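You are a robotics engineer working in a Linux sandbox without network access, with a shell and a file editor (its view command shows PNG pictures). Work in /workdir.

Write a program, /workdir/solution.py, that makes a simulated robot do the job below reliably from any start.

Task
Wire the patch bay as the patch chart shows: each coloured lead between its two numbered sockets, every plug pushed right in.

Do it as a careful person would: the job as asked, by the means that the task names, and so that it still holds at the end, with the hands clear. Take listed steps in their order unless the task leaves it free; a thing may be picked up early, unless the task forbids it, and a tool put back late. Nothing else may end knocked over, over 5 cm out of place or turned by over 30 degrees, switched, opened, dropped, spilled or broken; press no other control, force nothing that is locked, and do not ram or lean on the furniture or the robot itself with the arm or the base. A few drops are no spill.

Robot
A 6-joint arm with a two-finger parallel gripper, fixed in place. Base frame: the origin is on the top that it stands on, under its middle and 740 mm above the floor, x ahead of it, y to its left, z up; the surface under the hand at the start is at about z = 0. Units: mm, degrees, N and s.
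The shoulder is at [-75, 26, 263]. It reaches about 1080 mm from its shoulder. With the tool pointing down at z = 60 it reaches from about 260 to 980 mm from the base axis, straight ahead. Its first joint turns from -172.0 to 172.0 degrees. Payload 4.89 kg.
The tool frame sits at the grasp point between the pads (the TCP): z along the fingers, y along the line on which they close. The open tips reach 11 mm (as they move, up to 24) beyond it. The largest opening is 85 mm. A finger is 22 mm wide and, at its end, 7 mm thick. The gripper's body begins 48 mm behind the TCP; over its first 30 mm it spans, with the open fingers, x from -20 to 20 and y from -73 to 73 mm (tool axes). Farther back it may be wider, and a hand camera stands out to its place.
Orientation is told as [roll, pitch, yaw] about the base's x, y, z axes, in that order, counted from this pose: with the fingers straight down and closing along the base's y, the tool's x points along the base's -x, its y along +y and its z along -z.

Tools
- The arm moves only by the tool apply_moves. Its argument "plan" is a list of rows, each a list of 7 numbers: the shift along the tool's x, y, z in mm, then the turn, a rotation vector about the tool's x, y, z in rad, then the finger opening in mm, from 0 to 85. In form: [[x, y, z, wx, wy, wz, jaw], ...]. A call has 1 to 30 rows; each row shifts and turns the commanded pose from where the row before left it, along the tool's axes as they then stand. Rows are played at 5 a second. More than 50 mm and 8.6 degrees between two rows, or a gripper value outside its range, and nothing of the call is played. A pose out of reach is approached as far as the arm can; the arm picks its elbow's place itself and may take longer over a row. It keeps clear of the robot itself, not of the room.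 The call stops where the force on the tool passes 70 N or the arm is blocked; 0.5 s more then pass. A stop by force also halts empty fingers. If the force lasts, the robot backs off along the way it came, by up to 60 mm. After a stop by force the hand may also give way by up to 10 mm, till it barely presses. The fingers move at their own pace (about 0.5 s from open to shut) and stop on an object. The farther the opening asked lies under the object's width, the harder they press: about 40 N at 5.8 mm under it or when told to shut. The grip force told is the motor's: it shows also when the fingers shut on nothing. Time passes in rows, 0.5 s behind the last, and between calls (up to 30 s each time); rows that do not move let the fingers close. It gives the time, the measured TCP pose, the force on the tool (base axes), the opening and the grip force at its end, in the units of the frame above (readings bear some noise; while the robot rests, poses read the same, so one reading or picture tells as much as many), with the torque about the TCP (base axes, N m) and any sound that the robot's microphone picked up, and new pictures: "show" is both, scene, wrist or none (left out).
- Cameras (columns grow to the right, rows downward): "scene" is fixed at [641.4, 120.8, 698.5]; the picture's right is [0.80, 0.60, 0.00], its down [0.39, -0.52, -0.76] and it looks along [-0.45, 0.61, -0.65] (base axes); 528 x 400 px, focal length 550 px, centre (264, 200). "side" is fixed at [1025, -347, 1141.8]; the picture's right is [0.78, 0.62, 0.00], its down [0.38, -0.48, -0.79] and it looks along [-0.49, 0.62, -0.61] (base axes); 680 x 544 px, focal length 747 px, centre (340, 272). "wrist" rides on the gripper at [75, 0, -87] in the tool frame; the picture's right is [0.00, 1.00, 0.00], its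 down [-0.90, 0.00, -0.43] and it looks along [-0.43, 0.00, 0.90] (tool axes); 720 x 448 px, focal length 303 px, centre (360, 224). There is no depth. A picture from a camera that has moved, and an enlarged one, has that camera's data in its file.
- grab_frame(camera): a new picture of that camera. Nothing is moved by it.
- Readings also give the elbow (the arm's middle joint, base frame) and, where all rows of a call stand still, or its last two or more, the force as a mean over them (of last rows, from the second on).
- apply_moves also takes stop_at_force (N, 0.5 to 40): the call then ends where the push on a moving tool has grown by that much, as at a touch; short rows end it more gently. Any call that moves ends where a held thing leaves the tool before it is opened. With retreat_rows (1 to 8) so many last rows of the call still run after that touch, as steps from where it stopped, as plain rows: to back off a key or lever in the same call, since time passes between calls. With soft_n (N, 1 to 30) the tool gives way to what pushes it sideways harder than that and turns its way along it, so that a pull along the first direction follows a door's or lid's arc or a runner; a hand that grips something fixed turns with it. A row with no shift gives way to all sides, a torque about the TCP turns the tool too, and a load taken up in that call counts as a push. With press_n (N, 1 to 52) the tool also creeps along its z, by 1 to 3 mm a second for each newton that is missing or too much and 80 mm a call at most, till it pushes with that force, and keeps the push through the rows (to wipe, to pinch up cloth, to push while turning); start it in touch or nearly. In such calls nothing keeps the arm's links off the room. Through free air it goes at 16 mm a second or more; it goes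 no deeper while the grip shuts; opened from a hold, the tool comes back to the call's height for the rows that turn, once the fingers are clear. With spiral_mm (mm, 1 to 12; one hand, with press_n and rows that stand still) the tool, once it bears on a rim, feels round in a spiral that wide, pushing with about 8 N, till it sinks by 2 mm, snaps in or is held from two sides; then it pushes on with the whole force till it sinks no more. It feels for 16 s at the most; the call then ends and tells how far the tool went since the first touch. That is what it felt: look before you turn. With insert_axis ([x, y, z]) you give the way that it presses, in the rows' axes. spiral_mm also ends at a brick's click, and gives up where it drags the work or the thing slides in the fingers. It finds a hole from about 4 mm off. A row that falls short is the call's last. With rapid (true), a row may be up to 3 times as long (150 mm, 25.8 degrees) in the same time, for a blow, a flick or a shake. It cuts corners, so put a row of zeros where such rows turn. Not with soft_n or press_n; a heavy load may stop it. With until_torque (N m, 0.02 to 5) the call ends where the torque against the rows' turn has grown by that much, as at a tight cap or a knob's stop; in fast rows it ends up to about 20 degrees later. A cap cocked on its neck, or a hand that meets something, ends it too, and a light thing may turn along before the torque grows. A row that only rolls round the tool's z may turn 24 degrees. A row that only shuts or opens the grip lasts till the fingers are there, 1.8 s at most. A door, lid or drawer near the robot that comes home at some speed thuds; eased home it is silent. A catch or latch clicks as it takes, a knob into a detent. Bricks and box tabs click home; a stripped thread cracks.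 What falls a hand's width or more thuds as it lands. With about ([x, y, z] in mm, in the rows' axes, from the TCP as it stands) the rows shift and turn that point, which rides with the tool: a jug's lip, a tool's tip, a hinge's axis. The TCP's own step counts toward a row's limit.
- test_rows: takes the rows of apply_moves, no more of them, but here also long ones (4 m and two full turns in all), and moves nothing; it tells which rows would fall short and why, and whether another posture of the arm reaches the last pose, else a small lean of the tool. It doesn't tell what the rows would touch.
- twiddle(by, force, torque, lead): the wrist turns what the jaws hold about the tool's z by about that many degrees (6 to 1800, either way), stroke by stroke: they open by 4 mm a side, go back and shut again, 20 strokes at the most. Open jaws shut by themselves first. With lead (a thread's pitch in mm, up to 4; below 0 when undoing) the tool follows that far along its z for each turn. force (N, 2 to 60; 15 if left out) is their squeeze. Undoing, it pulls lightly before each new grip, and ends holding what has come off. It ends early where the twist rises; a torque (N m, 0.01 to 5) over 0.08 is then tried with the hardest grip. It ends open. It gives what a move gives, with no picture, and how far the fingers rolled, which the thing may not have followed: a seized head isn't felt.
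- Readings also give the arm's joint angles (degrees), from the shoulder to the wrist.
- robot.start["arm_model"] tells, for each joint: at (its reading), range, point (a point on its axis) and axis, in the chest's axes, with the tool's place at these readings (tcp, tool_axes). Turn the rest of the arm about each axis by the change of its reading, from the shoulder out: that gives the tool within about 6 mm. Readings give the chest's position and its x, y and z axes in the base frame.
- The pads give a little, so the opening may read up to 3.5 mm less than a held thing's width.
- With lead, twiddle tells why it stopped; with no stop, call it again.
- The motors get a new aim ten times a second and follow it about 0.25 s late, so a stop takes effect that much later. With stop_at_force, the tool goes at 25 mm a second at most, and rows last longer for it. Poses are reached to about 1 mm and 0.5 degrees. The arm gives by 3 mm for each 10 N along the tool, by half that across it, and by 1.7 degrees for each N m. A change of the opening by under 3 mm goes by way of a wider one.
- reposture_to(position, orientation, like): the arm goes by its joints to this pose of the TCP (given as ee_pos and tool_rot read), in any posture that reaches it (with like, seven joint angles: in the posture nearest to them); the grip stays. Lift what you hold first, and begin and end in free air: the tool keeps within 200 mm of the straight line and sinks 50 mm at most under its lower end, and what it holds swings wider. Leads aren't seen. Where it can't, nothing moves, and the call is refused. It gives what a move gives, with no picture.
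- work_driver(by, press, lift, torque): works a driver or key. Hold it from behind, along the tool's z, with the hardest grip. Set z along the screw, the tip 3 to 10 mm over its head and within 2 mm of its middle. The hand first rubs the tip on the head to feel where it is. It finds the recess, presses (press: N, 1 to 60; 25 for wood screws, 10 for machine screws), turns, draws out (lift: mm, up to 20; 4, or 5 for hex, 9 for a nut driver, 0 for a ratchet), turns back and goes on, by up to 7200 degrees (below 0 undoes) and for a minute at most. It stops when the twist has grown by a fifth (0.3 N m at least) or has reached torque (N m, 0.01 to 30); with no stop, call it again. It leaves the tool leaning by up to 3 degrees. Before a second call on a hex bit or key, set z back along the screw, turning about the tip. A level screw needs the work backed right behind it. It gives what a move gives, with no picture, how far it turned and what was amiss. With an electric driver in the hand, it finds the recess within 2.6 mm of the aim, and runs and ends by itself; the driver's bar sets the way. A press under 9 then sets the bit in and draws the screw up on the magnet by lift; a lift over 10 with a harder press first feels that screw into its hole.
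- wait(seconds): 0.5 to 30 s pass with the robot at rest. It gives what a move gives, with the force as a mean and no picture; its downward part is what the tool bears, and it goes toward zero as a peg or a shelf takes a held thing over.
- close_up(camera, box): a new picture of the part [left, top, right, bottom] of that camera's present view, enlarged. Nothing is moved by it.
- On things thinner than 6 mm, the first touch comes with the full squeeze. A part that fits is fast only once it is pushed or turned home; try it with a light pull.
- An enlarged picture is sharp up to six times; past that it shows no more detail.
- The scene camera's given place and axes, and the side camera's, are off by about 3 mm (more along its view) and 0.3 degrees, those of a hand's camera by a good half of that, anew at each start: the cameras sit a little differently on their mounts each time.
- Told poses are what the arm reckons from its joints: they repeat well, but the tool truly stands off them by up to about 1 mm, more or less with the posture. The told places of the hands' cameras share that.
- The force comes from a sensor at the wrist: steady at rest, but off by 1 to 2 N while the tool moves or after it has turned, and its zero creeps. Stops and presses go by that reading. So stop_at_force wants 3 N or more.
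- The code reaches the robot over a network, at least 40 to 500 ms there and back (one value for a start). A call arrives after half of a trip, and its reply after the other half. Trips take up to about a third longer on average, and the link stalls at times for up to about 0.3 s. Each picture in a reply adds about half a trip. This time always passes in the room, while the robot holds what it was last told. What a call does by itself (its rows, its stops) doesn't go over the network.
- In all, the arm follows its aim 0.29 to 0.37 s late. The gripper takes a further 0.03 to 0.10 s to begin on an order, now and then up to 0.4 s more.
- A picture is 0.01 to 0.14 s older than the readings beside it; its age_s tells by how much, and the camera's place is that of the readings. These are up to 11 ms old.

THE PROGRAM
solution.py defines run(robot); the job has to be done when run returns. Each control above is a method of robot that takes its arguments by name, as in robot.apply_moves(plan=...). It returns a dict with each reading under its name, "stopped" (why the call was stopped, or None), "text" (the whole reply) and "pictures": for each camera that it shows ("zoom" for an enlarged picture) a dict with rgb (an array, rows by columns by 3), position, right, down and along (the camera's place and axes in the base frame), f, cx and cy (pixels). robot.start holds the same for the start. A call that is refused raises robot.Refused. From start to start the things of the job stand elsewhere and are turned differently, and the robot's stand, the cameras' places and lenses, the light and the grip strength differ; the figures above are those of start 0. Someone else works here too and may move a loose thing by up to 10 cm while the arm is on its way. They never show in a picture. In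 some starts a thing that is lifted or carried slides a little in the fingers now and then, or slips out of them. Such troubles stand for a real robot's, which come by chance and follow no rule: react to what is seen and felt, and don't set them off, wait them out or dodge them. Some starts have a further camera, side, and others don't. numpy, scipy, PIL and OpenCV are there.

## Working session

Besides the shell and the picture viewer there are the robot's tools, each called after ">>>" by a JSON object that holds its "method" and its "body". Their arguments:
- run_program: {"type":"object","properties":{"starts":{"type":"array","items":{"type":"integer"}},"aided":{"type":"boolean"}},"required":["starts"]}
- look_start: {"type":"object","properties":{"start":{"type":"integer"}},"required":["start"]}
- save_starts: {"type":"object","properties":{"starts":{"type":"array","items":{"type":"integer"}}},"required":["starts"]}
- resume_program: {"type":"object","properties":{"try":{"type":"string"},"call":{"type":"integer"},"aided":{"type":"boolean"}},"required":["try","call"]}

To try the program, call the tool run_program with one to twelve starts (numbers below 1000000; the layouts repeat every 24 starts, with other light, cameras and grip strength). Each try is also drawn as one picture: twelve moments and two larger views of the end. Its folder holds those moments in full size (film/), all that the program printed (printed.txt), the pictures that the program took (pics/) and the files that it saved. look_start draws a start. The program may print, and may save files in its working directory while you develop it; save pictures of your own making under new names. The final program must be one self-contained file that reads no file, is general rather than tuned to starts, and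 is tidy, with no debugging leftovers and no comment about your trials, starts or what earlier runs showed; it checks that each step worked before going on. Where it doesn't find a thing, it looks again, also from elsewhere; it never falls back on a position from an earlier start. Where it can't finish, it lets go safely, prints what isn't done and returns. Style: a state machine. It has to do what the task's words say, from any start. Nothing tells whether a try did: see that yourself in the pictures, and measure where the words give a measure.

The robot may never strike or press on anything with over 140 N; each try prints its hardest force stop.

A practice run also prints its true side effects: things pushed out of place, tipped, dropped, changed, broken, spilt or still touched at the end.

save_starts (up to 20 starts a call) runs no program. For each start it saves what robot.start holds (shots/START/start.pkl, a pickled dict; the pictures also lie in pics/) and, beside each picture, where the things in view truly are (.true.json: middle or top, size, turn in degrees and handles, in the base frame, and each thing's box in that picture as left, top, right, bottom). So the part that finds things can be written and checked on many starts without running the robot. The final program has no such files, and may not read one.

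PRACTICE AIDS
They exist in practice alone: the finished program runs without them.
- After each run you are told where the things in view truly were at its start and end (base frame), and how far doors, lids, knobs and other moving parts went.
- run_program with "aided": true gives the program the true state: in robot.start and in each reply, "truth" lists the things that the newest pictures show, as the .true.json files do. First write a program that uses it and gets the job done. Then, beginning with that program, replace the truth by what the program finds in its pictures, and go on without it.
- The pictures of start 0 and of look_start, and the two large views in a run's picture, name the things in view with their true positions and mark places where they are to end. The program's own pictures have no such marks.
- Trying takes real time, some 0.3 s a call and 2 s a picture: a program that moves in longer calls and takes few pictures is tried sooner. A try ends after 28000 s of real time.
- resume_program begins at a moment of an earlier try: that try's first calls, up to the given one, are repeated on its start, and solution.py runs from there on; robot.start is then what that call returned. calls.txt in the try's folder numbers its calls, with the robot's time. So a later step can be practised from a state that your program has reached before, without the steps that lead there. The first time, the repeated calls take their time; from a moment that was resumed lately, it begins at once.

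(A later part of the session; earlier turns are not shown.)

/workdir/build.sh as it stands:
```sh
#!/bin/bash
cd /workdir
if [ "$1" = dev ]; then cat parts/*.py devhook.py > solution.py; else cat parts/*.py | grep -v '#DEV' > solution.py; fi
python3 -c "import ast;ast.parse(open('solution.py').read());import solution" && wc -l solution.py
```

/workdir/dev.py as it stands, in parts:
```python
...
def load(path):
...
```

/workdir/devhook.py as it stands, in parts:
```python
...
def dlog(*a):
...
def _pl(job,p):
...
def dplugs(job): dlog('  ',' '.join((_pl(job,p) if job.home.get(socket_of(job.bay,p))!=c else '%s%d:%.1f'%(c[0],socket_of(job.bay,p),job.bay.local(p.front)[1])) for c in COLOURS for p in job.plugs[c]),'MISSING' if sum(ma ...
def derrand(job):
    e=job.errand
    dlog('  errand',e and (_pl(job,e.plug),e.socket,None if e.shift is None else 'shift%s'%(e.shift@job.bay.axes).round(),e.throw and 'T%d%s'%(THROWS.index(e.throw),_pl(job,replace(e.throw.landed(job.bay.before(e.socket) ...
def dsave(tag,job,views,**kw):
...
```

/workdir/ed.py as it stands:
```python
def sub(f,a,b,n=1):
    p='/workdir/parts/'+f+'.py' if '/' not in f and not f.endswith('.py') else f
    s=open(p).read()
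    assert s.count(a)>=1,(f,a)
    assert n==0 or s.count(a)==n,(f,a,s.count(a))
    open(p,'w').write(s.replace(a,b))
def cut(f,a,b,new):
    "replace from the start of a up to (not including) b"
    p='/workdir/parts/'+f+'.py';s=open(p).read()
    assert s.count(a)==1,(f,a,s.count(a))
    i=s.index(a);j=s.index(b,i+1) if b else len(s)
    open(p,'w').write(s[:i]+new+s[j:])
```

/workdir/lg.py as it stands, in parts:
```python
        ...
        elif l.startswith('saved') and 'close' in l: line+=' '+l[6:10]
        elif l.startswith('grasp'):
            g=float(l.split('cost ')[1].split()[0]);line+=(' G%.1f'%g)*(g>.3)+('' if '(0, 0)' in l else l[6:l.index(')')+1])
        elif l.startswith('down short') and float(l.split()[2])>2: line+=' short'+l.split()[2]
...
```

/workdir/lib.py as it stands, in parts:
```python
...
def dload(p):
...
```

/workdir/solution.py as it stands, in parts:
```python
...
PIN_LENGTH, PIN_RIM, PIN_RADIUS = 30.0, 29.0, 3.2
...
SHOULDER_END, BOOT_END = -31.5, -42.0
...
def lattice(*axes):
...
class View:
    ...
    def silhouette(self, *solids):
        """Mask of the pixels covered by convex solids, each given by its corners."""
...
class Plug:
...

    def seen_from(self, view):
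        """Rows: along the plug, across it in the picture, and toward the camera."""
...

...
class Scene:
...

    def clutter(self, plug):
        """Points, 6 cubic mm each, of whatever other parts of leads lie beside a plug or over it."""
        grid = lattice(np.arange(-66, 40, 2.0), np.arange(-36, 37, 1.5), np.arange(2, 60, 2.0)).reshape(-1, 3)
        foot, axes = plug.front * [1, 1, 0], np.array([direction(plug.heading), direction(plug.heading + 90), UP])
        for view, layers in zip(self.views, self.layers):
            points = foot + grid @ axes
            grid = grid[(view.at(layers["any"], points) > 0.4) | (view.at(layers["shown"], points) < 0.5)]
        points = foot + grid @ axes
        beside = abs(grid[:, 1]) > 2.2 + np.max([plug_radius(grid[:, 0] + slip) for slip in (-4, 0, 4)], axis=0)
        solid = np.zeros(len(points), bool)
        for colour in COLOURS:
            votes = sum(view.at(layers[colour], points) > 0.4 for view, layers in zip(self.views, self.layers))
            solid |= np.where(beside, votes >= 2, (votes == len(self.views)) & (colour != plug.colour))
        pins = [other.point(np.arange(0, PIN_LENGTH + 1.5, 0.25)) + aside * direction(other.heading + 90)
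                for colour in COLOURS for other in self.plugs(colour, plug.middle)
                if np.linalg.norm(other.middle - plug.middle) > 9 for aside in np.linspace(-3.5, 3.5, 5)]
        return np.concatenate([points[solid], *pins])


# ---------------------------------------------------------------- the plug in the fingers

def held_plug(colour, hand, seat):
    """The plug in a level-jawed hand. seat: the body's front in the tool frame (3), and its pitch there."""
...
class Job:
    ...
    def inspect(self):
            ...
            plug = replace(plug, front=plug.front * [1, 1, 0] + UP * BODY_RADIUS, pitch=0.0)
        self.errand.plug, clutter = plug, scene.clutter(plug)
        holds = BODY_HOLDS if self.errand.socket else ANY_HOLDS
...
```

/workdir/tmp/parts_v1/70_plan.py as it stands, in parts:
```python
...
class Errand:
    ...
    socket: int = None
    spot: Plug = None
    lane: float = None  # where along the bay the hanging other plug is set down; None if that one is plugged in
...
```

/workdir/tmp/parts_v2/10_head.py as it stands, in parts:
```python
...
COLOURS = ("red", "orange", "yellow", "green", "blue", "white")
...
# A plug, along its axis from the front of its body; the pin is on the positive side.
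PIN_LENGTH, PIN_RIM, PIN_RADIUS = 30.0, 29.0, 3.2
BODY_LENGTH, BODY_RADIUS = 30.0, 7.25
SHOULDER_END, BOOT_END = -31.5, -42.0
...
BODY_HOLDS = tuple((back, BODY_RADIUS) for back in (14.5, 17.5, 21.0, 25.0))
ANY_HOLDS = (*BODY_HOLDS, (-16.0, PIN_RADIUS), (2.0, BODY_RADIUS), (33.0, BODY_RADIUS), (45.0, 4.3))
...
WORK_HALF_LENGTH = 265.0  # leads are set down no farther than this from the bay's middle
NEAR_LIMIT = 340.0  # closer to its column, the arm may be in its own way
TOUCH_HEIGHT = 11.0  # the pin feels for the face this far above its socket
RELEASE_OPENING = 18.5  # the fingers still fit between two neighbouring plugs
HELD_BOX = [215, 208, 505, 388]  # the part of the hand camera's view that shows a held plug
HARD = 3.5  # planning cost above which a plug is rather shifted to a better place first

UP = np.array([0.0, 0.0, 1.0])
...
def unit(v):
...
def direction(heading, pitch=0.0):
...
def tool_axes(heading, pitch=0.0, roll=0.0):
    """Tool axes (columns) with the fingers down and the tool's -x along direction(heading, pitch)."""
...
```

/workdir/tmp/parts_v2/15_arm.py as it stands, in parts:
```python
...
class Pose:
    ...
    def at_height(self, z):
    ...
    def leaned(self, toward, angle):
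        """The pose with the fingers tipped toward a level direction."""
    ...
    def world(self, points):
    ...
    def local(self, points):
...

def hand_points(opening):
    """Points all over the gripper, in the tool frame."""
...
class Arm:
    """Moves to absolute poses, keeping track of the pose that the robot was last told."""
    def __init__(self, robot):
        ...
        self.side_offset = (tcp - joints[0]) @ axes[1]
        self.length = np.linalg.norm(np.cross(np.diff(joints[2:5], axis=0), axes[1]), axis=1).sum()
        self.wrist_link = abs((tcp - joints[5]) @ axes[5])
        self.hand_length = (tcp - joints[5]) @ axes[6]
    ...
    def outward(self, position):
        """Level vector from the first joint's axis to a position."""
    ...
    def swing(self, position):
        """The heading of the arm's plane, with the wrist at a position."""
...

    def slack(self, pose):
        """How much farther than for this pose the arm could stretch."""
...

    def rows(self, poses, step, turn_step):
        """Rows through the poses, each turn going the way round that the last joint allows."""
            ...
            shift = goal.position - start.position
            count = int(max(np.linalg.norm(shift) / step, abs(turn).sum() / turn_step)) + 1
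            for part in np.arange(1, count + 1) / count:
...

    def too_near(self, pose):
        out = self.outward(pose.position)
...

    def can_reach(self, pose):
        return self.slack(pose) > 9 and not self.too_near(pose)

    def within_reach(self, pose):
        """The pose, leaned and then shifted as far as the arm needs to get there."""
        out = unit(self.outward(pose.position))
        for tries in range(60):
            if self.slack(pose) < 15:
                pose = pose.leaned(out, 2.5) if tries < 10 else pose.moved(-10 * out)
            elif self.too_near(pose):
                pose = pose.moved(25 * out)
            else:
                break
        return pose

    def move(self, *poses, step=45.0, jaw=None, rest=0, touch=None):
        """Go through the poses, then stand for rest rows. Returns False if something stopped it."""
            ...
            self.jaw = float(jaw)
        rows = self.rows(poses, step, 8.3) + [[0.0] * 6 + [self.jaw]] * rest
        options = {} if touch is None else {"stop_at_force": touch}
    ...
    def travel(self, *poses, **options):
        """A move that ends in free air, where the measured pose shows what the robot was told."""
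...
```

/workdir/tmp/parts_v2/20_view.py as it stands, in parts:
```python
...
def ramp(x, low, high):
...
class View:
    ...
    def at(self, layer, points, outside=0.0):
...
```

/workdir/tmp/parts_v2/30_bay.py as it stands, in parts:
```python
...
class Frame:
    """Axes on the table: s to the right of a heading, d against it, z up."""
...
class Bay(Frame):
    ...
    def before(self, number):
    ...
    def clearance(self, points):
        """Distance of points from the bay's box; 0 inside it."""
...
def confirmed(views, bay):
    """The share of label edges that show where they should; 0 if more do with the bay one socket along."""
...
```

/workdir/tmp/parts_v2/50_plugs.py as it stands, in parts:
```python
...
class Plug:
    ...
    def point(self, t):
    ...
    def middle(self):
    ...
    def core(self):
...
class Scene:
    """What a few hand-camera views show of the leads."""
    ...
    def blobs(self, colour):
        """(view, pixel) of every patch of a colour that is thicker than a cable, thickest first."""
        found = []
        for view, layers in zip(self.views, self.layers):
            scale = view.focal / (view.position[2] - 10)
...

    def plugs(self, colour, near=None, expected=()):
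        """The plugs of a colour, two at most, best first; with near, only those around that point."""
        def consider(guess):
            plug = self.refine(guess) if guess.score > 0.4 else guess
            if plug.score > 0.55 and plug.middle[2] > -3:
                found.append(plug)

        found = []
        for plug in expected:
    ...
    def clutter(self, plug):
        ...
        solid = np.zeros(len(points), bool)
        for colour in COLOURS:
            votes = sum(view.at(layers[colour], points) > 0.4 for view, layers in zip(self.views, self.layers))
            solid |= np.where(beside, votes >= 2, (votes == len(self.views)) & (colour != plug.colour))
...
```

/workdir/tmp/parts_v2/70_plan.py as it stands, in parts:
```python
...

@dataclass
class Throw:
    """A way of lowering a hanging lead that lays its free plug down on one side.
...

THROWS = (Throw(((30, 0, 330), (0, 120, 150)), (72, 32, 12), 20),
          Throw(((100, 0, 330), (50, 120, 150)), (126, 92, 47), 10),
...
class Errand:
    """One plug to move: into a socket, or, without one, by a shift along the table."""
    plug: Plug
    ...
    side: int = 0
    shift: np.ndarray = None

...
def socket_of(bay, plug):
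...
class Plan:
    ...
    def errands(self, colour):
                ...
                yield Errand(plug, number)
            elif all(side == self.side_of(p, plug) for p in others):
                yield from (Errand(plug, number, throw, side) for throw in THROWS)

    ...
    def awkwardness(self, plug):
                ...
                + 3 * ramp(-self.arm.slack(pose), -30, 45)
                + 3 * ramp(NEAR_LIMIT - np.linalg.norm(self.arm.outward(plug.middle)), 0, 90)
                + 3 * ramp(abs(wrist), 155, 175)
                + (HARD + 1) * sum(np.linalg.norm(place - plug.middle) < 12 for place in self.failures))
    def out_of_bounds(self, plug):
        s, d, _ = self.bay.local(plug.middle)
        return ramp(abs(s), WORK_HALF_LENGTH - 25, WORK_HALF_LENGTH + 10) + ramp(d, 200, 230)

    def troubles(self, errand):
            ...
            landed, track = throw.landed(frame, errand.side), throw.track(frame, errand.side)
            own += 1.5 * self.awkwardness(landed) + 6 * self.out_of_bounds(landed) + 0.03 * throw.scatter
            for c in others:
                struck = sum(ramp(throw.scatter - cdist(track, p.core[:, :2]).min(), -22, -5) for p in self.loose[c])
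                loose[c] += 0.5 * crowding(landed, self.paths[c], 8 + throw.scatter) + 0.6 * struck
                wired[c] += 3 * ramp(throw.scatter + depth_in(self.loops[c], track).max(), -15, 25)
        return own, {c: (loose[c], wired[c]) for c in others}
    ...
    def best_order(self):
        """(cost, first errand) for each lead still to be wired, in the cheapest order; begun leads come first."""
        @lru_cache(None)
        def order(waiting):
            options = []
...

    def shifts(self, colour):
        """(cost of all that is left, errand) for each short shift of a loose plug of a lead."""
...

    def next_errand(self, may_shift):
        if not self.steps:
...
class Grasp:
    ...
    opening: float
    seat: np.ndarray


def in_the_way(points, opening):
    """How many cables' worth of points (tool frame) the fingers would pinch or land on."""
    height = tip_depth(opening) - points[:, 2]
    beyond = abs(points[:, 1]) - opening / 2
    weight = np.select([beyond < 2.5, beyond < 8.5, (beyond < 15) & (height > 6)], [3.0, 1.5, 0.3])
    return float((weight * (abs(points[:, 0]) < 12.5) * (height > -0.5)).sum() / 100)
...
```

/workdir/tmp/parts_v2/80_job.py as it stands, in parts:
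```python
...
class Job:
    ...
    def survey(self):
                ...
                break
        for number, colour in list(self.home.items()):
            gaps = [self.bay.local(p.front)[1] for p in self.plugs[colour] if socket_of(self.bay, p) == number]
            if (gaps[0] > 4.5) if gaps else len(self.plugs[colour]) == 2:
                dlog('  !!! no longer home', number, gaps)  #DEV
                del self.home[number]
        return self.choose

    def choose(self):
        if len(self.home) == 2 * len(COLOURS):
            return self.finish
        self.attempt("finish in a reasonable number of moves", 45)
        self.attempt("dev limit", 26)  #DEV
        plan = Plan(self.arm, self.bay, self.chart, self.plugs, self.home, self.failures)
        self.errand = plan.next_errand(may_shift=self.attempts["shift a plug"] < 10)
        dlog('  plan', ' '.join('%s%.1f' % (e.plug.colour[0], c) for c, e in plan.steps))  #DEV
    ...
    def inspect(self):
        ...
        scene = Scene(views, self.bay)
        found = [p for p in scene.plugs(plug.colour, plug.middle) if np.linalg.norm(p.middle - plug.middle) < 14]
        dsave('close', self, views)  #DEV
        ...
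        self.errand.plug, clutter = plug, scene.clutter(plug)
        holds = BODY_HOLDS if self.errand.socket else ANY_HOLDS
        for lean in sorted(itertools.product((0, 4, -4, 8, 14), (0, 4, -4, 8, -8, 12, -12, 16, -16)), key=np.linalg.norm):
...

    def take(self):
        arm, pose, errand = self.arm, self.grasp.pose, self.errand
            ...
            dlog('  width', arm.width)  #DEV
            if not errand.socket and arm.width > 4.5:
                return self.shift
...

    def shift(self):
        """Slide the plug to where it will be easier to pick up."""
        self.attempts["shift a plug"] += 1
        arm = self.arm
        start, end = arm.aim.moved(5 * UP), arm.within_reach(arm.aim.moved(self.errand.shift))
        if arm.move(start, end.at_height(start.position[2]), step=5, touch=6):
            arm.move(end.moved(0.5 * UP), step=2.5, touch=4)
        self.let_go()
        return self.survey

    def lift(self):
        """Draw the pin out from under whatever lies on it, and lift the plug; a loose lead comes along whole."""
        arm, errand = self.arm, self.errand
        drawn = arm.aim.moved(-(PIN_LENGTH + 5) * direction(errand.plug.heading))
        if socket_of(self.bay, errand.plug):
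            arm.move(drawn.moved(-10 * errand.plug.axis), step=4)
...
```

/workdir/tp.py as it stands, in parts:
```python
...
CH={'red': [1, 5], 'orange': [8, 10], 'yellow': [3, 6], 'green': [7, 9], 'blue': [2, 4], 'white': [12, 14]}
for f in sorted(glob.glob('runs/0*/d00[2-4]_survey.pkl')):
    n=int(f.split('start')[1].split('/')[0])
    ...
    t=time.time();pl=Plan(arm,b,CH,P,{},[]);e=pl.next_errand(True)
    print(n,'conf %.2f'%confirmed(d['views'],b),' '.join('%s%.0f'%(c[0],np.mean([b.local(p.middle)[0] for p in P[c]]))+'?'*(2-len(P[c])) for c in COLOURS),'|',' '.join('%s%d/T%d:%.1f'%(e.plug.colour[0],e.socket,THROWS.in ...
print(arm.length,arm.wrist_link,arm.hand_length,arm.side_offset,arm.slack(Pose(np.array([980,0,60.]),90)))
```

```bash
cd /workdir && python3 - <<'E'
from ed import *
sub('10_head','30.0, 29.0, 3.2','30.0, 28.8, 3.2')
sub('10_head','''NEAR_LIMIT = 340.0  # closer to its column, the arm may be in its own way
''','''SHORTEST_SPAN = 152.0  # from shoulder to wrist, with the arm folded as far as it goes
BACKWARD_LEAN = 11.0  # of the upper arm at most, so that the elbow meets nothing behind the robot
''')
sub('15_arm','''        self.length = np.linalg.norm(np.cross(np.diff(joints[2:5], axis=0), axes[1]), axis=1).sum()
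''','''        self.upper_arm, self.forearm = np.linalg.norm(np.cross(np.diff(joints[2:5], axis=0), axes[1]), axis=1)
''')
cut('15_arm','    def slack(','    def rows(','''    def span(self, pose):
        """From shoulder to wrist at a pose, in the arm's plane: ahead and up."""
        fingers = pose.axes[:, 2]
        wrist = pose.position - self.hand_length * fingers
        ahead = direction(self.swing(wrist))
        return np.array([ahead, UP]) @ (wrist - self.wrist_link * unit(np.cross(np.cross(ahead, UP), fingers)) - self.shoulder)

    def slack(self, pose):
        """How much farther than for this pose the arm could stretch."""
        return self.upper_arm + self.forearm - np.linalg.norm(self.span(pose))

    def room(self, pose):
        """How much farther than for this pose the arm could draw in."""
        span, elbow = self.span(pose), self.upper_arm * direction(90 + BACKWARD_LEAN)[:2]
        return min(np.linalg.norm(span) - SHORTEST_SPAN, np.linalg.norm(span - elbow) - self.forearm)

''')
cut('15_arm','    def too_near(','    def move(','''    def can_reach(self, pose):
        return self.slack(pose) > 9 and self.room(pose) > 0

    def within_reach(self, pose):
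        """The pose, leaned and then shifted as far as the arm needs to get there."""
        out = direction(self.swing(pose.position))
        for tries in range(60):
            far, near = self.slack(pose) < 15, self.room(pose) < 8
            if not (far or near):
                break
            toward = out if far else -out
            pose = pose.leaned(toward, 2.5) if tries < (10 if far else 7) else pose.moved(-10 * toward)
        return pose

''')
sub('15_arm','def rows(self, poses, step, turn_step):','def rows(self, poses, step):')
sub('15_arm','/ turn_step)','/ 8.3)')
sub('15_arm','self.rows(poses, step, 8.3)','self.rows(poses, step)')

sub('50_plugs','''            plug = self.refine(guess) if guess.score > 0.4 else guess
''','''            plug = self.refine(guess) if guess.score > 0.4 else guess
            if 0.4 < plug.score < 0.85:
                turned = Plug(colour, plug.point(SHOULDER_END), plug.heading + 180, -plug.pitch)
                plug = max(plug, self.refine(turned), key=lambda p: p.score)
''')
sub('50_plugs','''    def plugs(self, colour, near=None, expected=()):
        """The plugs of a colour, two at most, best first; with near, only those around that point."""
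''','''    def still_seated(self, plug):
        """False if the views clearly show that a plug is not right in its socket any more."""
        gaps = np.arange(0, PIN_LENGTH, 1.0)
        scores = self.pattern_score(plug.colour, plug.point(-gaps), np.tile(plug.axis, (len(gaps), 1)))
        shown = any(view.at(layers["shown"], plug.core).min() > 0.5 for view, layers in zip(self.views, self.layers))
        return not shown or scores[:3].max() > max(0.2, scores.max() - 0.15)

    def plugs(self, colour, near=None, expected=(), seated=()):
        """The plugs of a colour, two at most: the seated ones, then the best. With near, only around that point."""
''')
sub('50_plugs','''        found = []
        for plug in expected:''','''        if len(seated) == 2:
            return list(seated)
        found = [replace(plug, score=2.0) for plug in seated]
        for plug in expected:''')

sub('70_plan','''    """One plug to move: into a socket, or, without one, by a shift along the table."""''','''    """One plug to move: into a socket, or, without one, to a spot nearby."""''')
sub('70_plan','    shift: np.ndarray = None','    spot: Plug = None')
cut('70_plan','THROWS = (','@dataclass\nclass Errand','''THROWS = (Throw(((30, 0, 330), (0, 120, 150)), (74, 35, 13), 28),
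          Throw(((100, 0, 330), (50, 120, 150)), (128, 94, 49), 25),
          Throw(((140, 50, 330),), (152, 128, 65), 18),
          Throw(((100, 100, 330),), (150, 165, 77), 12),
          Throw(((90, 135, 330), (0, 120, 150)), (135, 208, 92), 12))


''')
sub('70_plan','''            elif all(side == self.side_of(p, plug) for p in others):
''','''            else:
''')
sub('70_plan','''                + 3 * ramp(NEAR_LIMIT - np.linalg.norm(self.arm.outward(plug.middle)), 0, 90)
''','''                + 3 * ramp(-self.arm.room(pose), 0, 70)
''')
sub('70_plan','ramp(d, 200, 230)','ramp(d, 215, 245)')
sub('70_plan','''            own += 1.5 * self.awkwardness(landed) + 6 * self.out_of_bounds(landed) + 0.03 * throw.scatter
''','''            against_its_bend = any(self.side_of(p, plug) != errand.side for p in self.loose[plug.colour] if p is not plug)
            own += (1.5 * self.awkwardness(landed) + 6 * self.out_of_bounds(landed) + 0.02 * throw.scatter
                    + 3 * ramp(-self.arm.room(throw.poses(frame, errand.side)[0]), 40, 110) + WRONG * against_its_bend)
''')
sub('70_plan','ramp(throw.scatter - cdist(track, p.core[:, :2]).min(), -22, -5)','ramp(0.5 * throw.scatter - cdist(track, p.core[:, :2]).min(), -25, -5)')
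sub('70_plan','max(), -15, 25)','max(), -15, 20)')
sub('70_plan','wired[c] += 3 * ramp','wired[c] += 4 * ramp')
cut('70_plan','    def shifts(','    def next_errand','''    def spots(self, plug):
        """Places near a loose plug where its cable would let it lie."""
        others = [p for p in self.plugs[plug.colour] if p is not plug]
        for number in filter(None, (socket_of(self.bay, p) for p in others)):
            frame = self.bay.before(number)
            landings = [throw.landed(frame, np.sign(frame.local(plug.middle)[0])) for throw in THROWS]
            return [replace(a, colour=plug.colour, front=(a.front + b.front) / 2, heading=(a.heading + b.heading) / 2)
                    for a, b in (*zip(landings, landings), *zip(landings, landings[1:]))]
        spots = [replace(plug, front=plug.front + self.bay.axes @ [s, d, BODY_RADIUS - plug.middle[2]])
                 for s, d in itertools.product((-55, -35, -20, 0, 20, 35, 55), (0, 35))]
        return [spot for spot in spots if all(self.side_of(p, spot) == self.side_of(p, plug)
                                              and np.linalg.norm(spot.middle - p.middle) > 40 for p in others)]

    def shifts(self, colour):
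        """(cost of all that is left, errand) for each way of shifting a loose plug of a lead."""
        for plug in self.loose[colour]:
            for spot in [] if socket_of(self.bay, plug) else self.spots(plug):
                way = np.linalg.norm(spot.middle - plug.middle)
                if way < 15 or self.bay.clearance(spot.point(PIN_LENGTH)) < 3:
                    continue
                effort = 1 + 0.3 * self.awkwardness(plug) + 6 * self.out_of_bounds(spot) + 0.008 * way
                for c in set(self.paths) - {colour}:
                    if c in self.ways:
                        effort += sum(crowding(p, self.paths[c], 14) for p in (plug, spot))
                    else:
                        effort += 1.5 * trapped(plug, self.loops[c])
                moved = [spot if p is plug else p for p in self.plugs[colour]]
                yield replace(self, plugs={**self.plugs, colour: moved}).cost + effort, Errand(plug, spot=spot)

''')
sub('70_plan','''    seat: np.ndarray

''','''    seat: np.ndarray

    def encloses(self, clutter):
        """Whether another cable would be shut in between the fingers, over the plug."""
        x, y, z = self.pose.local(clutter).T
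        return np.sum((abs(x) < 11) & (abs(y) < self.opening / 2 - 1) & (z < self.seat[2] - BODY_RADIUS - 1)) > 20

''')
sub('10_head','HARD = 3.5','WRONG = 2.5\nHARD = 3.5')
J='80_job'
cut(J,'''            for colour in COLOURS:
                expected =''','    def choose(','''            for number, colour in list(self.home.items()):
                if not scene.still_seated(seated_plug(self.bay, colour, number)):
                    dlog('  !!! no longer home', number)  #DEV
                    del self.home[number]
            for colour in COLOURS:
                seated, expected = ([seated_plug(self.bay, colour, n) for n in self.chart[colour] if (n in self.home) == done]
                                    for done in (True, False))
                self.plugs[colour] = scene.plugs(colour, expected=expected, seated=seated)
            dsave('survey', self, views); dplugs(self)  #DEV
            if all(len(plugs) == 2 for plugs in self.plugs.values()):
                break
        return self.choose

''')
sub(J,'scene.plugs(plug.colour, plug.middle) if','scene.plugs(plug.colour, plug.middle, [plug]) if')
cut(J,'        holds = BODY_HOLDS if','    def take(','''        self.grasp = best_grasp(self.arm, self.bay, plug, BODY_HOLDS if self.errand.socket else ANY_HOLDS, clutter)
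        dlog('  grasp', *((self.grasp.pose.pitch, self.grasp.pose.roll, 'cost', self.grasp.cost, 'open', self.grasp.opening, self.grasp.seat, len(clutter), 'ENC' * int(self.grasp.encloses(clutter))) if self.grasp else ['none']))  #DEV
        if self.grasp:
            put_off = sum(np.linalg.norm(place - plug.middle) < 12 for place in self.failures)
            doubts = (self.grasp.cost > 2.5) + 2 * self.grasp.encloses(clutter)
            if self.errand.spot or socket_of(self.bay, plug) or put_off >= doubts:
                return self.take
        self.failures.append(plug.middle)
        return self.choose

''')
cut(J,'    def shift(','    def lift(','''    def shift(self):
        """Draw the plug out backward, and lay it where it will be easier to pick up."""
        self.attempts["shift a plug"] += 1
        arm, plug, spot = self.arm, self.errand.plug, self.errand.spot
        here, there = (Frame(*p.front[:2], p.heading) for p in (plug, spot))
        grip = here.local(arm.aim.position) + UP * (spot.middle[2] - plug.middle[2] + 0.5)
        end = Pose(there.world(grip), spot.heading, arm.aim.pitch, arm.aim.roll)
        drawn = arm.aim.moved(4 * UP - max(20, 75 - self.bay.clearance(plug.front)) * direction(plug.heading))
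        height = drawn.position[2] + 16
        route = (drawn, drawn.at_height(height), end.at_height(height))
        arm.travel(*map(arm.within_reach, route), step=5, touch=8)
        arm.move(arm.pose.at_height(end.position[2]), step=2.5, touch=4)
        return self.release

''')
sub(J,"if not errand.socket and arm.width > 4.5:","if errand.spot and arm.width > 4.5:")
open('parts/70_plan.py','a').write('''def best_grasp(arm, bay, plug, holds, clutter):
    """The best grip among those that lean no more than the arm's reach and the bay demand; None if there is none."""
    leans = itertools.product(range(-15, 22, 3), range(-18, 19, 2))
    for pitch, roll in sorted(leans, key=lambda lean: np.hypot(lean[0], 1.4 * lean[1]))[:150]:
        axes = tool_axes(plug.heading, plug.pitch + pitch, roll)
        nominal = [Pose(plug.point(-back) - 18 * axes[:, 2], plug.heading, plug.pitch + pitch, roll) for back, _ in holds]
        if any(arm.can_reach(pose) and bay.clearance(pose.world(hand_points(19))).min() > 2 for pose in nominal):
            for grasp in sorted(grasps(plug, holds, clutter, pitch, roll), key=lambda g: g.cost):
                if arm.can_reach(grasp.pose) and bay.clearance(grasp.pose.world(hand_points(grasp.opening))).min() > 2:
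                    return grasp
    return None


''')
sub('70_plan','[:150]','')
sub('15_arm','def hand_points(','@lru_cache(None)\ndef hand_points(')
sub('devhook.py',"None if e.shift is None else 'shift%s'%(e.shift@job.bay.axes).round()","e.spot and 'shift'+_pl(job,e.spot)[1:]")
sub('lg.py',"""        elif l.startswith('grasp'):
            g=float(l.split('cost ')[1].split()[0]);line+=(' G%.1f'%g)*(g>.3)+('' if '(0, 0)' in l else l[6:l.index(')')+1])""","""        elif l=='grasp none': line+=' NOGRASP'
        elif l.startswith('grasp'):
            g=float(l.split('cost ')[1].split()[0]);a,b=map(float,l.split()[1:3]);line+=(' G%.1f'%g)*(g>.3)+('(%.0f,%.0f)'%(a,b))*(abs(a)+abs(b)>8)+' ENC'*('ENC' in l)""")
sub('tp.py',"runs/0*/d00[2-4]","runs/0*[802]_*/d00[2-4]")
sub('tp.py',"THROWS.index(e.throw),c)","THROWS.index(e.throw),c)+'x'*any(pl.side_of(p,e.plug)!=e.side for p in P[e.plug.colour] if p is not e.plug)")
sub('tp.py',"(e.shift@b.axes).round()","((e.spot.front-e.plug.front)@b.axes).round()")
sub('tp.py',"print(arm.length","#print(arm.length")
sub('tp.py',"'conf %.2f'%confirmed(d['views'],b),","")
E
./build.sh dev; python3 tp.py; cat > tc.py <<'E'
from lib import *
class R:
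    def __init__(s,st): s.start=st
for f in sorted(sum((glob.glob(a) for a in sys.argv[1:]),[])):
    n=int(f.split('start')[1].split('/')[0])%24
    d=dload(f);arm=Arm(R(pickle.load(open(f'shots/{n}/start.pkl','rb'))));b=d['bay'];S=Scene(d['views'],b);p0=Plug(*d['plug'])
    t=time.time();P=[p for p in S.plugs(p0.colour,p0.middle,[p0]) if np.linalg.norm(p.middle-p0.middle)<14]
    if not P: print(f,'none');continue
    p=P[0];cl=S.clutter(p);g=best_grasp(arm,b,p,BODY_HOLDS,cl)
    if g:
        x,y,z=g.pose.local(cl).T;k=np.sum((abs(x)<11)&(abs(y)<g.opening/2-1)&(z<g.seat[2]-BODY_RADIUS-1))
    if not g or g.cost>.5 or k>3: print(f[5:-10],p.colour,b.local(p.front).round(),g and 'cost %.1f open %d lean %.0f %.0f enc %d'%(g.cost,g.opening,g.pose.pitch,g.pose.roll,k),g and g.seat.round(1),'%.1fs'%(time.time()-t))
E
python3 tc.py 'runs/012_start[1345]/*close.pkl' 'runs/012_start2/d0[0-5]*close.pkl' 'runs/012_start6/d0[0126]*close.pkl'
```

```text
1612 solution.py
1 r-176 o131 y42 g-275 b266 w-46 | y3/T3:0.3 o10/T0:2.0 w14/T0:3.2 g7/T4:0.2 r1/T4:0.2 b2/T4:2.6  0.2s
10 r-154 o147 y39 g-273 b239 w-53 | w14/T0:0.8 r1/T4:0.2 y3/T4:0.2 b2/T4:0.2 g7/T4:1.5 o8/T4:7.2 ('orange', array([-20.,  35.,  -0.])) 4.6s
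15 r-155 o114 y40 g-311 b234 w-65 | w14/T0:0.6 r1/T4:0.2 y3/T4:0.2 b2/T4:0.2 o8/T4:1.1 g7/T4:2.1  0.3s
4 r-148 o59 y43 g-315 b235 w-49 | w12/T0:0.7 r1/T4:0.2 y3/T4:0.3 b2/T4:0.2 o8/T4:0.2 g7/T4:3.2  0.3s
0 r-187 o90 y9 g-295 b236 w-78 | w12/T0:0.7 y3/T4:0.3 r1/T4:0.2 b2/T4:0.8 o8/T4:0.8 g7/T4:0.2  0.2s
11 r-92 o179 y83 g-292 b302 w0 | y6/T1:0.5 o8/T3:0.2 w12/T0:1.6 g7/T4:0.2 r1/T4:0.4 b2/T4:2.2  0.3s
13 r-195 o138 y40 g-325 b270 w-84 | o8/T3:0.2 w12/T0:0.7 r1/T4:0.2 b2/T4:1.0 y3/T4:7.2 g7/T4:0.2 ('yellow', array([-35.,  -0.,   0.])) 5.5s
17 r-133 o151 y64 g-248 b302 w-34 | r1/T4:0.5 y3/T4:0.6 o8/T4:0.2 w14/T0:2.9 g7/T4:0.2 b2/T4:1.8  0.3s
2 r-184 o155 y48 g-308 b277 w-77 | o8/T3:0.3 w12/T0:0.7 r1/T4:0.3 b2/T4:0.2 y3/T4:7.2 g7/T4:2.6 ('yellow', array([55., 35.,  1.])) 6.0s
8 r-190 o131 y-7 g-300 b249 w-72 | o8/T4:0.2 w12/T0:0.7 y3/T4:1.2 r1/T4:0.2 b2/T4:0.2 g7/T4:0.8  0.5s
1 r-176 o131 y42 g-275 b266 w-46 | y3/T3:0.3 o10/T0:2.0 w14/T0:3.2 g7/T4:0.2 r1/T4:0.2 b2/T4:2.5  0.9s
2 r-185 o155 y48 g-309 b277 w-77 | o8/T3:0.3 w12/T0:0.7 r1/T4:0.3 b2/T4:0.2 y3/T4:7.2 g7/T4:2.6 ('yellow', array([55., 35.,  0.])) 7.0s
3 r-84 o184 y96 g-189 b318 w25 | r1/T4:0.2 y3/T4:0.6 o8/T3:0.2 w12/T0:5.4 g7/T4:1.2 b2/T4:2.2 ('white', array([-20.,   0.,   0.])) 5.2s
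4 r-148 o60 y43 g-316 b235 w-49 | w12/T0:0.7 r1/T4:0.2 y3/T4:0.3 b2/T4:0.2 o8/T4:0.2 g7/T4:3.2  0.3s
5 r-124 o273 y74 g-215 b270 w-34 | w14/T0:0.7 r1/T4:0.2 y3/T3:0.2 g7/T4:0.6 o8/T4:0.7 b2/T4:1.1  0.3s
6 r-167 o284 y107 g-264 b277 w-74 | w12/T0:0.7 g9/T0:1.1 r1/T4:0.2 b2/T4:0.2 y3/T4:1.2 o8/T4:0.2  0.3s
012_start2/d047 green [-323.   95.    6.] cost 5.2 open 25 lean 0 10 enc 130 [-25.    0.   21.8   0. ] 0.4s
012_start2/d052 green [-17.  35.   6.] cost 0.5 open 19 lean -1 0 enc 0 [-25.   -0.   17.9   0. ] 1.1s
runs/012_start2/d056_close.pkl none
012_start2/d058 green [-15.  -0.  30.] cost 1.1 open 19 lean 0 0 enc 0 [-14.5  -0.   20.8   0. ] 0.9s
012_start4/d045 green [-324.   69.    6.] cost 5.3 open 22 lean -16 10 enc 111 [-17.3  -0.   19.7   9. ] 0.5s
012_start4/d050 green [-13.  29.   8.] cost 1.9 open 19 lean -0 0 enc 0 [-25.    0.   17.5   0. ] 1.1s
012_start5/d045 orange [262. -47.   8.] None None 0.8s
012_start5/d050 orange [-22.  44.   8.] cost 2.9 open 19 lean 0 0 enc 76 [-21.   -0.   17.5   0. ] 0.9s
012_start6/d025 blue [-67.  41.   7.] cost 4.0 open 25 lean -2 0 enc 124 [-17.5  -0.   17.5   0. ] 0.3s
012_start6/d027 blue [-68.  32.   7.] cost 4.3 open 25 lean -0 0 enc 124 [-25.    0.   17.5   0. ] 0.7s
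012_start6/d029 blue [-57.  39.   7.] cost 4.0 open 30 lean 1 0 enc 112 [-25.   -0.   17.9   0. ] 0.4s
012_start6/d068 green [-279.   92.    7.] cost 1.9 open 30 lean 9 4 enc 42 [-24.7  -0.   24.4  -9. ] 0.4s
```

```bash
cd /workdir && python3 - <<'E'
from ed import *
cut('50_plugs','    def clutter(',None,'''    def clutter(self, plug):
        """Points, 6 cubic mm each, of what lies beside a plug or over it: all of them, and those of other leads' cables."""
        grid = lattice(np.arange(-66, 40, 2.0), np.arange(-36, 37, 1.5), np.arange(2, 60, 2.0)).reshape(-1, 3)
        foot, axes = plug.front * [1, 1, 0], np.array([direction(plug.heading), direction(plug.heading + 90), UP])
        for view, layers in zip(self.views, self.layers):
            points = foot + grid @ axes
            grid = grid[(view.at(layers["any"], points) > 0.4) | (view.at(layers["shown"], points) < 0.5)]
        points = foot + grid @ axes
        beside = abs(grid[:, 1]) > BODY_RADIUS + 2
        others = [other for colour in COLOURS for other in self.plugs(colour, plug.middle)
                  if np.linalg.norm(other.middle - plug.middle) > 9]
        cables = {}
        for colour in COLOURS:
            solids = [solid for p in (plug, *others) if p.colour == colour for solid in p.solids(margin=1.5)]
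            votes = sum(view.at(layers[colour] * ~view.silhouette(*solids), points) > 0.4
                        for view, layers in zip(self.views, self.layers))
            cables[colour] = points[np.where(beside, votes >= 2, (votes == len(self.views)) & (colour != plug.colour))]
        return (np.concatenate([*cables.values(), *(solid for other in others for solid in other.solids(margin=0.7))]),
                np.concatenate([cables[colour] for colour in COLOURS if colour != plug.colour]))


''')
sub('50_plugs','''    def seen_from(self''','''    def solids(self, margin):
        """Points all through the pin, the body and the boot, each grown by a margin."""
        left = direction(self.heading + 90)
        for start, end, radius, step in ((0, PIN_LENGTH, PIN_RADIUS, 0.5), (SHOULDER_END, 0, BODY_RADIUS, 2.0), (BOOT_END, 0, 4.0, 2.0)):
            across = np.linspace(-1, 1, int(1.3 * radius) + 2) * (radius + margin)
            grid = lattice(np.arange(start - margin, end + margin + 1, step), across, across).reshape(-1, 3)
            inside = np.hypot(grid[:, 1], grid[:, 2]) < 1.04 * (radius + margin)
            yield self.front + grid[inside] @ [self.axis, left, np.cross(self.axis, left)]

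    def seen_from(self''')
sub('70_plan','''    def encloses(self, clutter):
        """Whether another cable would be shut in between the fingers, over the plug."""
        x, y, z = self.pose.local(clutter).T''','''    def encloses(self, cables):
        """Whether another lead's cable would be shut in between the fingers, over the plug."""
        x, y, z = self.pose.local(cables).T''')
sub('80_job','self.errand.plug, clutter = plug, scene.clutter(plug)','self.errand.plug, (clutter, cables) = plug, scene.clutter(plug)')
sub('80_job','encloses(clutter)','encloses(cables)',0)
sub('tc.py','cl=S.clutter(p)','cl,cb=S.clutter(p)');sub('tc.py','local(cl)','local(cb)')
E
python3 tc.py 'runs/012_start[1345]/*close.pkl' 'runs/012_start2/d0[0-5]*close.pkl' 'runs/012_start6/d0[0126]*close.pkl'; ./build.sh dev; sed -i 's/^WRONG = 2.5/WRONG = -3/' solution.py
```

```text
012_start2/d047 green [-323.   95.    6.] cost 0.6 open 25 lean 0 10 enc 0 [-17.5   0.   21.8   0. ] 0.3s
012_start2/d052 green [-17.  35.   6.] cost 0.5 open 19 lean -1 0 enc 0 [-25.   -0.   17.9   0. ] 1.2s
runs/012_start2/d056_close.pkl none
012_start2/d058 green [-15.  -0.  30.] cost 0.9 open 19 lean 0 0 enc 0 [-17.5  -0.   20.8   0. ] 0.8s
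012_start4/d045 green [-324.   69.    6.] cost 0.7 open 25 lean -16 10 enc 0 [-20.7   0.   19.2   9. ] 0.4s
012_start4/d050 green [-13.  29.   8.] cost 1.8 open 19 lean -0 0 enc 0 [-25.    0.   17.5   0. ] 0.8s
012_start5/d045 orange [262. -47.   8.] None None 1.1s
012_start5/d050 orange [-22.  44.   8.] cost 2.9 open 19 lean 0 0 enc 76 [-21.   -0.   17.5   0. ] 1.1s
012_start6/d025 blue [-67.  41.   7.] cost 4.0 open 25 lean -2 0 enc 118 [-17.5  -0.   17.5   0. ] 0.4s
012_start6/d027 blue [-68.  32.   7.] cost 4.3 open 25 lean -0 0 enc 119 [-25.    0.   17.5   0. ] 0.6s
012_start6/d029 blue [-57.  39.   7.] cost 4.0 open 30 lean 1 0 enc 112 [-25.   -0.   17.9   0. ] 0.3s
012_start6/d068 green [-279.   92.    7.] cost 0.5 open 30 lean 9 4 enc 0 [-20.7   0.   24.   -9. ] 0.3s
1623 solution.py
```

>>> {"method": "run_program", "body": {"starts": [6,7,8,9], "aided": true}}

```text
start 6: the program ran to its end; ended at 1037 s after 622 calls; force stops 0; side effects: none; picture: runs/015_start6/film.png
truly, at the start (base frame, mm): green patch lead middle [299.0, -211.0, 3.0]; green patch plug middle [267.0, -105.0, 7.0], turned 6.0 degrees; green patch plug middle [308.0, -100.0, 7.0], turned 6.0 degrees; red patch lead middle [415.0, -220.0, 3.0]; red patch plug middle [363.0, -122.0, 7.0], turned 17.0 degrees; red patch plug middle [404.0, -109.0, 7.0], turned 17.0 degrees; white patch lead middle [487.0, -197.0, 3.0]; white patch plug middle [458.0, -90.0, 7.0], turned 4.0 degrees; white patch plug middle [500.0, -86.0, 7.0], turned 4.0 degrees; yellow patch lead middle [660.0, -208.0, 3.0]; yellow patch plug middle [639.0, -99.0, 7.0], turned 0.0 degrees; yellow patch plug middle [681.0, -99.0, 7.0], turned 0.0 degrees; orange patch lead middle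 [868.0, -112.0, 3.0]; orange patch plug middle [813.0, -16.0, 7.0], turned 19.0 degrees; orange patch plug middle [853.0, -2.0, 7.0], turned 19.0 degrees; blue patch lead middle [787.0, -297.0, 3.0]
truly, at the end (base frame, mm): green patch lead middle [570.0, -137.0, 26.0]; green patch plug middle [594.0, -32.0, 30.0], turned -1.0 degrees; green patch plug middle [538.0, -31.0, 30.0], turned 0.0 degrees; red patch lead middle [428.0, -128.0, 19.0]; red patch plug middle [482.0, -31.0, 30.0], turned 1.0 degrees; red patch plug middle [370.0, -32.0, 30.0], turned 0.0 degrees; white patch lead middle [729.0, -124.0, 28.0]; white patch plug middle [734.0, -31.0, 30.0], turned 0.0 degrees; white patch plug middle [678.0, -31.0, 30.0], turned 1.0 degrees; yellow patch lead middle [468.0, -130.0, 16.0]; yellow patch plug middle [510.0, -31.0, 30.0], turned 0.0 degrees; yellow patch plug middle [426.0, -32.0, 30.0], turned 0.0 degrees; orange patch lead middle [592.0, -133.0, 16.0]; orange patch plug middle [622.0, -31.0, 30.0], turned 0.0 degrees; orange patch plug middle [566.0, -31.0, 30.0], turned 1.0 degrees; blue patch lead middle [431.0, -138.0, 31.0]
All leads are plugged in as the chart shows.

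start 7: the program ran to its end; ended at 939 s after 619 calls; force stops 0; side effects: none; picture: runs/015_start7/film.png
truly, at the start (base frame, mm): green patch lead middle [269.0, -225.0, 3.0]; green patch plug middle [288.0, -115.0, 7.0], turned -20.0 degrees; green patch plug middle [327.0, -130.0, 7.0], turned -20.0 degrees; red patch lead middle [458.0, -215.0, 3.0]; red patch plug middle [410.0, -115.0, 7.0], turned 15.0 degrees; red patch plug middle [451.0, -104.0, 7.0], turned 15.0 degrees; white patch lead middle [545.0, -237.0, 3.0]; white patch plug middle [516.0, -130.0, 7.0], turned 4.0 degrees; white patch plug middle [558.0, -127.0, 7.0], turned 4.0 degrees; yellow patch lead middle [665.0, -231.0, 5.0]; yellow patch plug middle [646.0, -119.0, 7.0], turned 0.0 degrees; yellow patch plug middle [686.0, -124.0, 7.0], turned 0.0 degrees; orange patch lead middle [715.0, -233.0, 5.0]; orange patch plug middle [736.0, -128.0, 7.0], turned -22.0 degrees; orange patch plug middle [762.0, -132.0, 7.0], turned -15.0 degrees; blue patch lead middle [818.0, -251.0, 3.0]
truly, at the end (base frame, mm): green patch lead middle [269.0, -225.0, 3.0]; green patch plug middle [288.0, -115.0, 7.0], turned -20.0 degrees; green patch plug middle [327.0, -130.0, 7.0], turned -20.0 degrees; red patch lead middle [453.0, -117.0, 23.0]; red patch plug middle [502.0, -21.0, 30.0], turned 1.0 degrees; red patch plug middle [391.0, -24.0, 30.0], turned 2.0 degrees; white patch lead middle [690.0, -137.0, 10.0]; white patch plug middle [666.0, -46.0, 7.0], turned -8.0 degrees; white patch plug middle [698.0, -16.0, 30.0], turned 2.0 degrees; yellow patch lead middle [494.0, -123.0, 22.0]; yellow patch plug middle [530.0, -20.0, 30.0], turned 1.0 degrees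; yellow patch plug middle [447.0, -22.0, 30.0], turned 2.0 degrees; orange patch lead middle [622.0, -122.0, 23.0]; orange patch plug middle [642.0, -17.0, 30.0], turned 177.0 degrees; orange patch plug middle [586.0, -19.0, 30.0], turned 2.0 degrees; blue patch lead middle [818.0, -251.0, 3.0]
Stopped: could not dev limit. Not plugged in: green 7, green 9, blue 2, blue 4, white 14.

start 8: the program ran to its end; ended at 1222 s after 718 calls; force stops 0; side effects: none; picture: runs/015_start8/film.png
truly, at the start (base frame, mm): green patch lead middle [277.0, -227.0, 3.0]; green patch plug middle [308.0, -120.0, 7.0], turned -27.0 degrees; green patch plug middle [345.0, -140.0, 7.0], turned -27.0 degrees; red patch lead middle [451.0, -210.0, 3.0]; red patch plug middle [408.0, -108.0, 7.0], turned 12.0 degrees; red patch plug middle [449.0, -99.0, 7.0], turned 12.0 degrees; white patch lead middle [549.0, -292.0, 3.0]; white patch plug middle [532.0, -182.0, 7.0], turned -2.0 degrees; white patch plug middle [574.0, -183.0, 7.0], turned -2.0 degrees; yellow patch lead middle [602.0, -205.0, 3.0]; yellow patch plug middle [594.0, -94.0, 7.0], turned -9.0 degrees; yellow patch plug middle [635.0, -100.0, 7.0], turned -9.0 degrees; orange patch lead middle [716.0, -226.0, 3.0]; orange patch plug middle [737.0, -117.0, 7.0], turned -22.0 degrees; orange patch plug middle [776.0, -132.0, 7.0], turned -22.0 degrees; blue patch lead middle [886.0, -221.0, 3.0]
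truly, at the end (base frame, mm): green patch lead middle [636.0, -135.0, 22.0]; green patch plug middle [658.0, -30.0, 30.0], turned 3.0 degrees; green patch plug middle [602.0, -33.0, 30.0], turned 3.0 degrees; red patch lead middle [496.0, -135.0, 18.0]; red patch plug middle [546.0, -36.0, 30.0], turned 3.0 degrees; red patch plug middle [434.0, -42.0, 30.0], turned 3.0 degrees; white patch lead middle [811.0, -80.0, 19.0]; white patch plug middle [798.0, -23.0, 30.0], turned 3.0 degrees; white patch plug middle [742.0, -26.0, 30.0], turned 3.0 degrees; yellow patch lead middle [539.0, -137.0, 16.0]; yellow patch plug middle [574.0, -35.0, 30.0], turned 2.0 degrees; yellow patch plug middle [490.0, -39.0, 30.0], turned 4.0 degrees; orange patch lead middle [663.0, -131.0, 15.0]; orange patch plug middle [686.0, -28.0, 30.0], turned 3.0 degrees; orange patch plug middle [630.0, -32.0, 30.0], turned 3.0 degrees; blue patch lead middle [497.0, -143.0, 24.0]
All leads are plugged in as the chart shows.

start 9: the program ran to its end; ended at 828 s after 546 calls; force stops 0; side effects: none; picture: runs/015_start9/film.png
truly, at the start (base frame, mm): green patch lead middle [278.0, 436.0, 3.0]; green patch plug middle [168.0, 424.0, 7.0], turned 85.0 degrees; green patch plug middle [171.0, 466.0, 7.0], turned 85.0 degrees; red patch lead middle [237.0, 531.0, 3.0]; red patch plug middle [129.0, 506.0, 7.0], turned 92.0 degrees; red patch plug middle [127.0, 548.0, 7.0], turned 92.0 degrees; white patch lead middle [239.0, 661.0, 3.0]; white patch plug middle [132.0, 631.0, 7.0], turned 95.0 degrees; white patch plug middle [128.0, 673.0, 7.0], turned 95.0 degrees; yellow patch lead middle [231.0, 752.0, 3.0]; yellow patch plug middle [122.0,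 735.0, 7.0], turned 88.0 degrees; yellow patch plug middle [123.0, 777.0, 7.0], turned 88.0 degrees; orange patch lead middle [266.0, 869.0, 3.0]; orange patch plug middle [159.0, 840.0, 7.0], turned 94.0 degrees; orange patch plug middle [156.0, 882.0, 7.0], turned 94.0 degrees; blue patch lead middle [178.0, 910.0, 3.0]
truly, at the end (base frame, mm): green patch lead middle [166.0, 723.0, 9.0]; green patch plug middle [64.0, 696.0, 30.0], turned 88.0 degrees; green patch plug middle [83.0, 679.0, 7.0], turned 136.0 degrees; red patch lead middle [237.0, 531.0, 3.0]; red patch plug middle [129.0, 506.0, 7.0], turned 92.0 degrees; red patch plug middle [127.0, 548.0, 7.0], turned 92.0 degrees; white patch lead middle [169.0, 787.0, 20.0]; white patch plug middle [68.0, 836.0, 30.0], turned 88.0 degrees; white patch plug middle [66.0, 780.0, 30.0], turned -103.0 degrees; yellow patch lead middle [276.0, 744.0, 4.0]; yellow patch plug middle [164.0, 718.0, 7.0], turned 93.0 degrees; yellow patch plug middle [170.0, 767.0, 7.0], turned 93.0 degrees; orange patch lead middle [266.0, 869.0, 3.0]; orange patch plug middle [159.0, 840.0, 7.0], turned 94.0 degrees; orange patch plug middle [156.0, 882.0, 7.0], turned 94.0 degrees; blue patch lead middle [178.0, 910.0, 3.0]
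Stopped: could not dev limit. Not plugged in: red 1, red 5, orange 8, orange 10, yellow 3, yellow 6, green 7, blue 2, blue 4.
```

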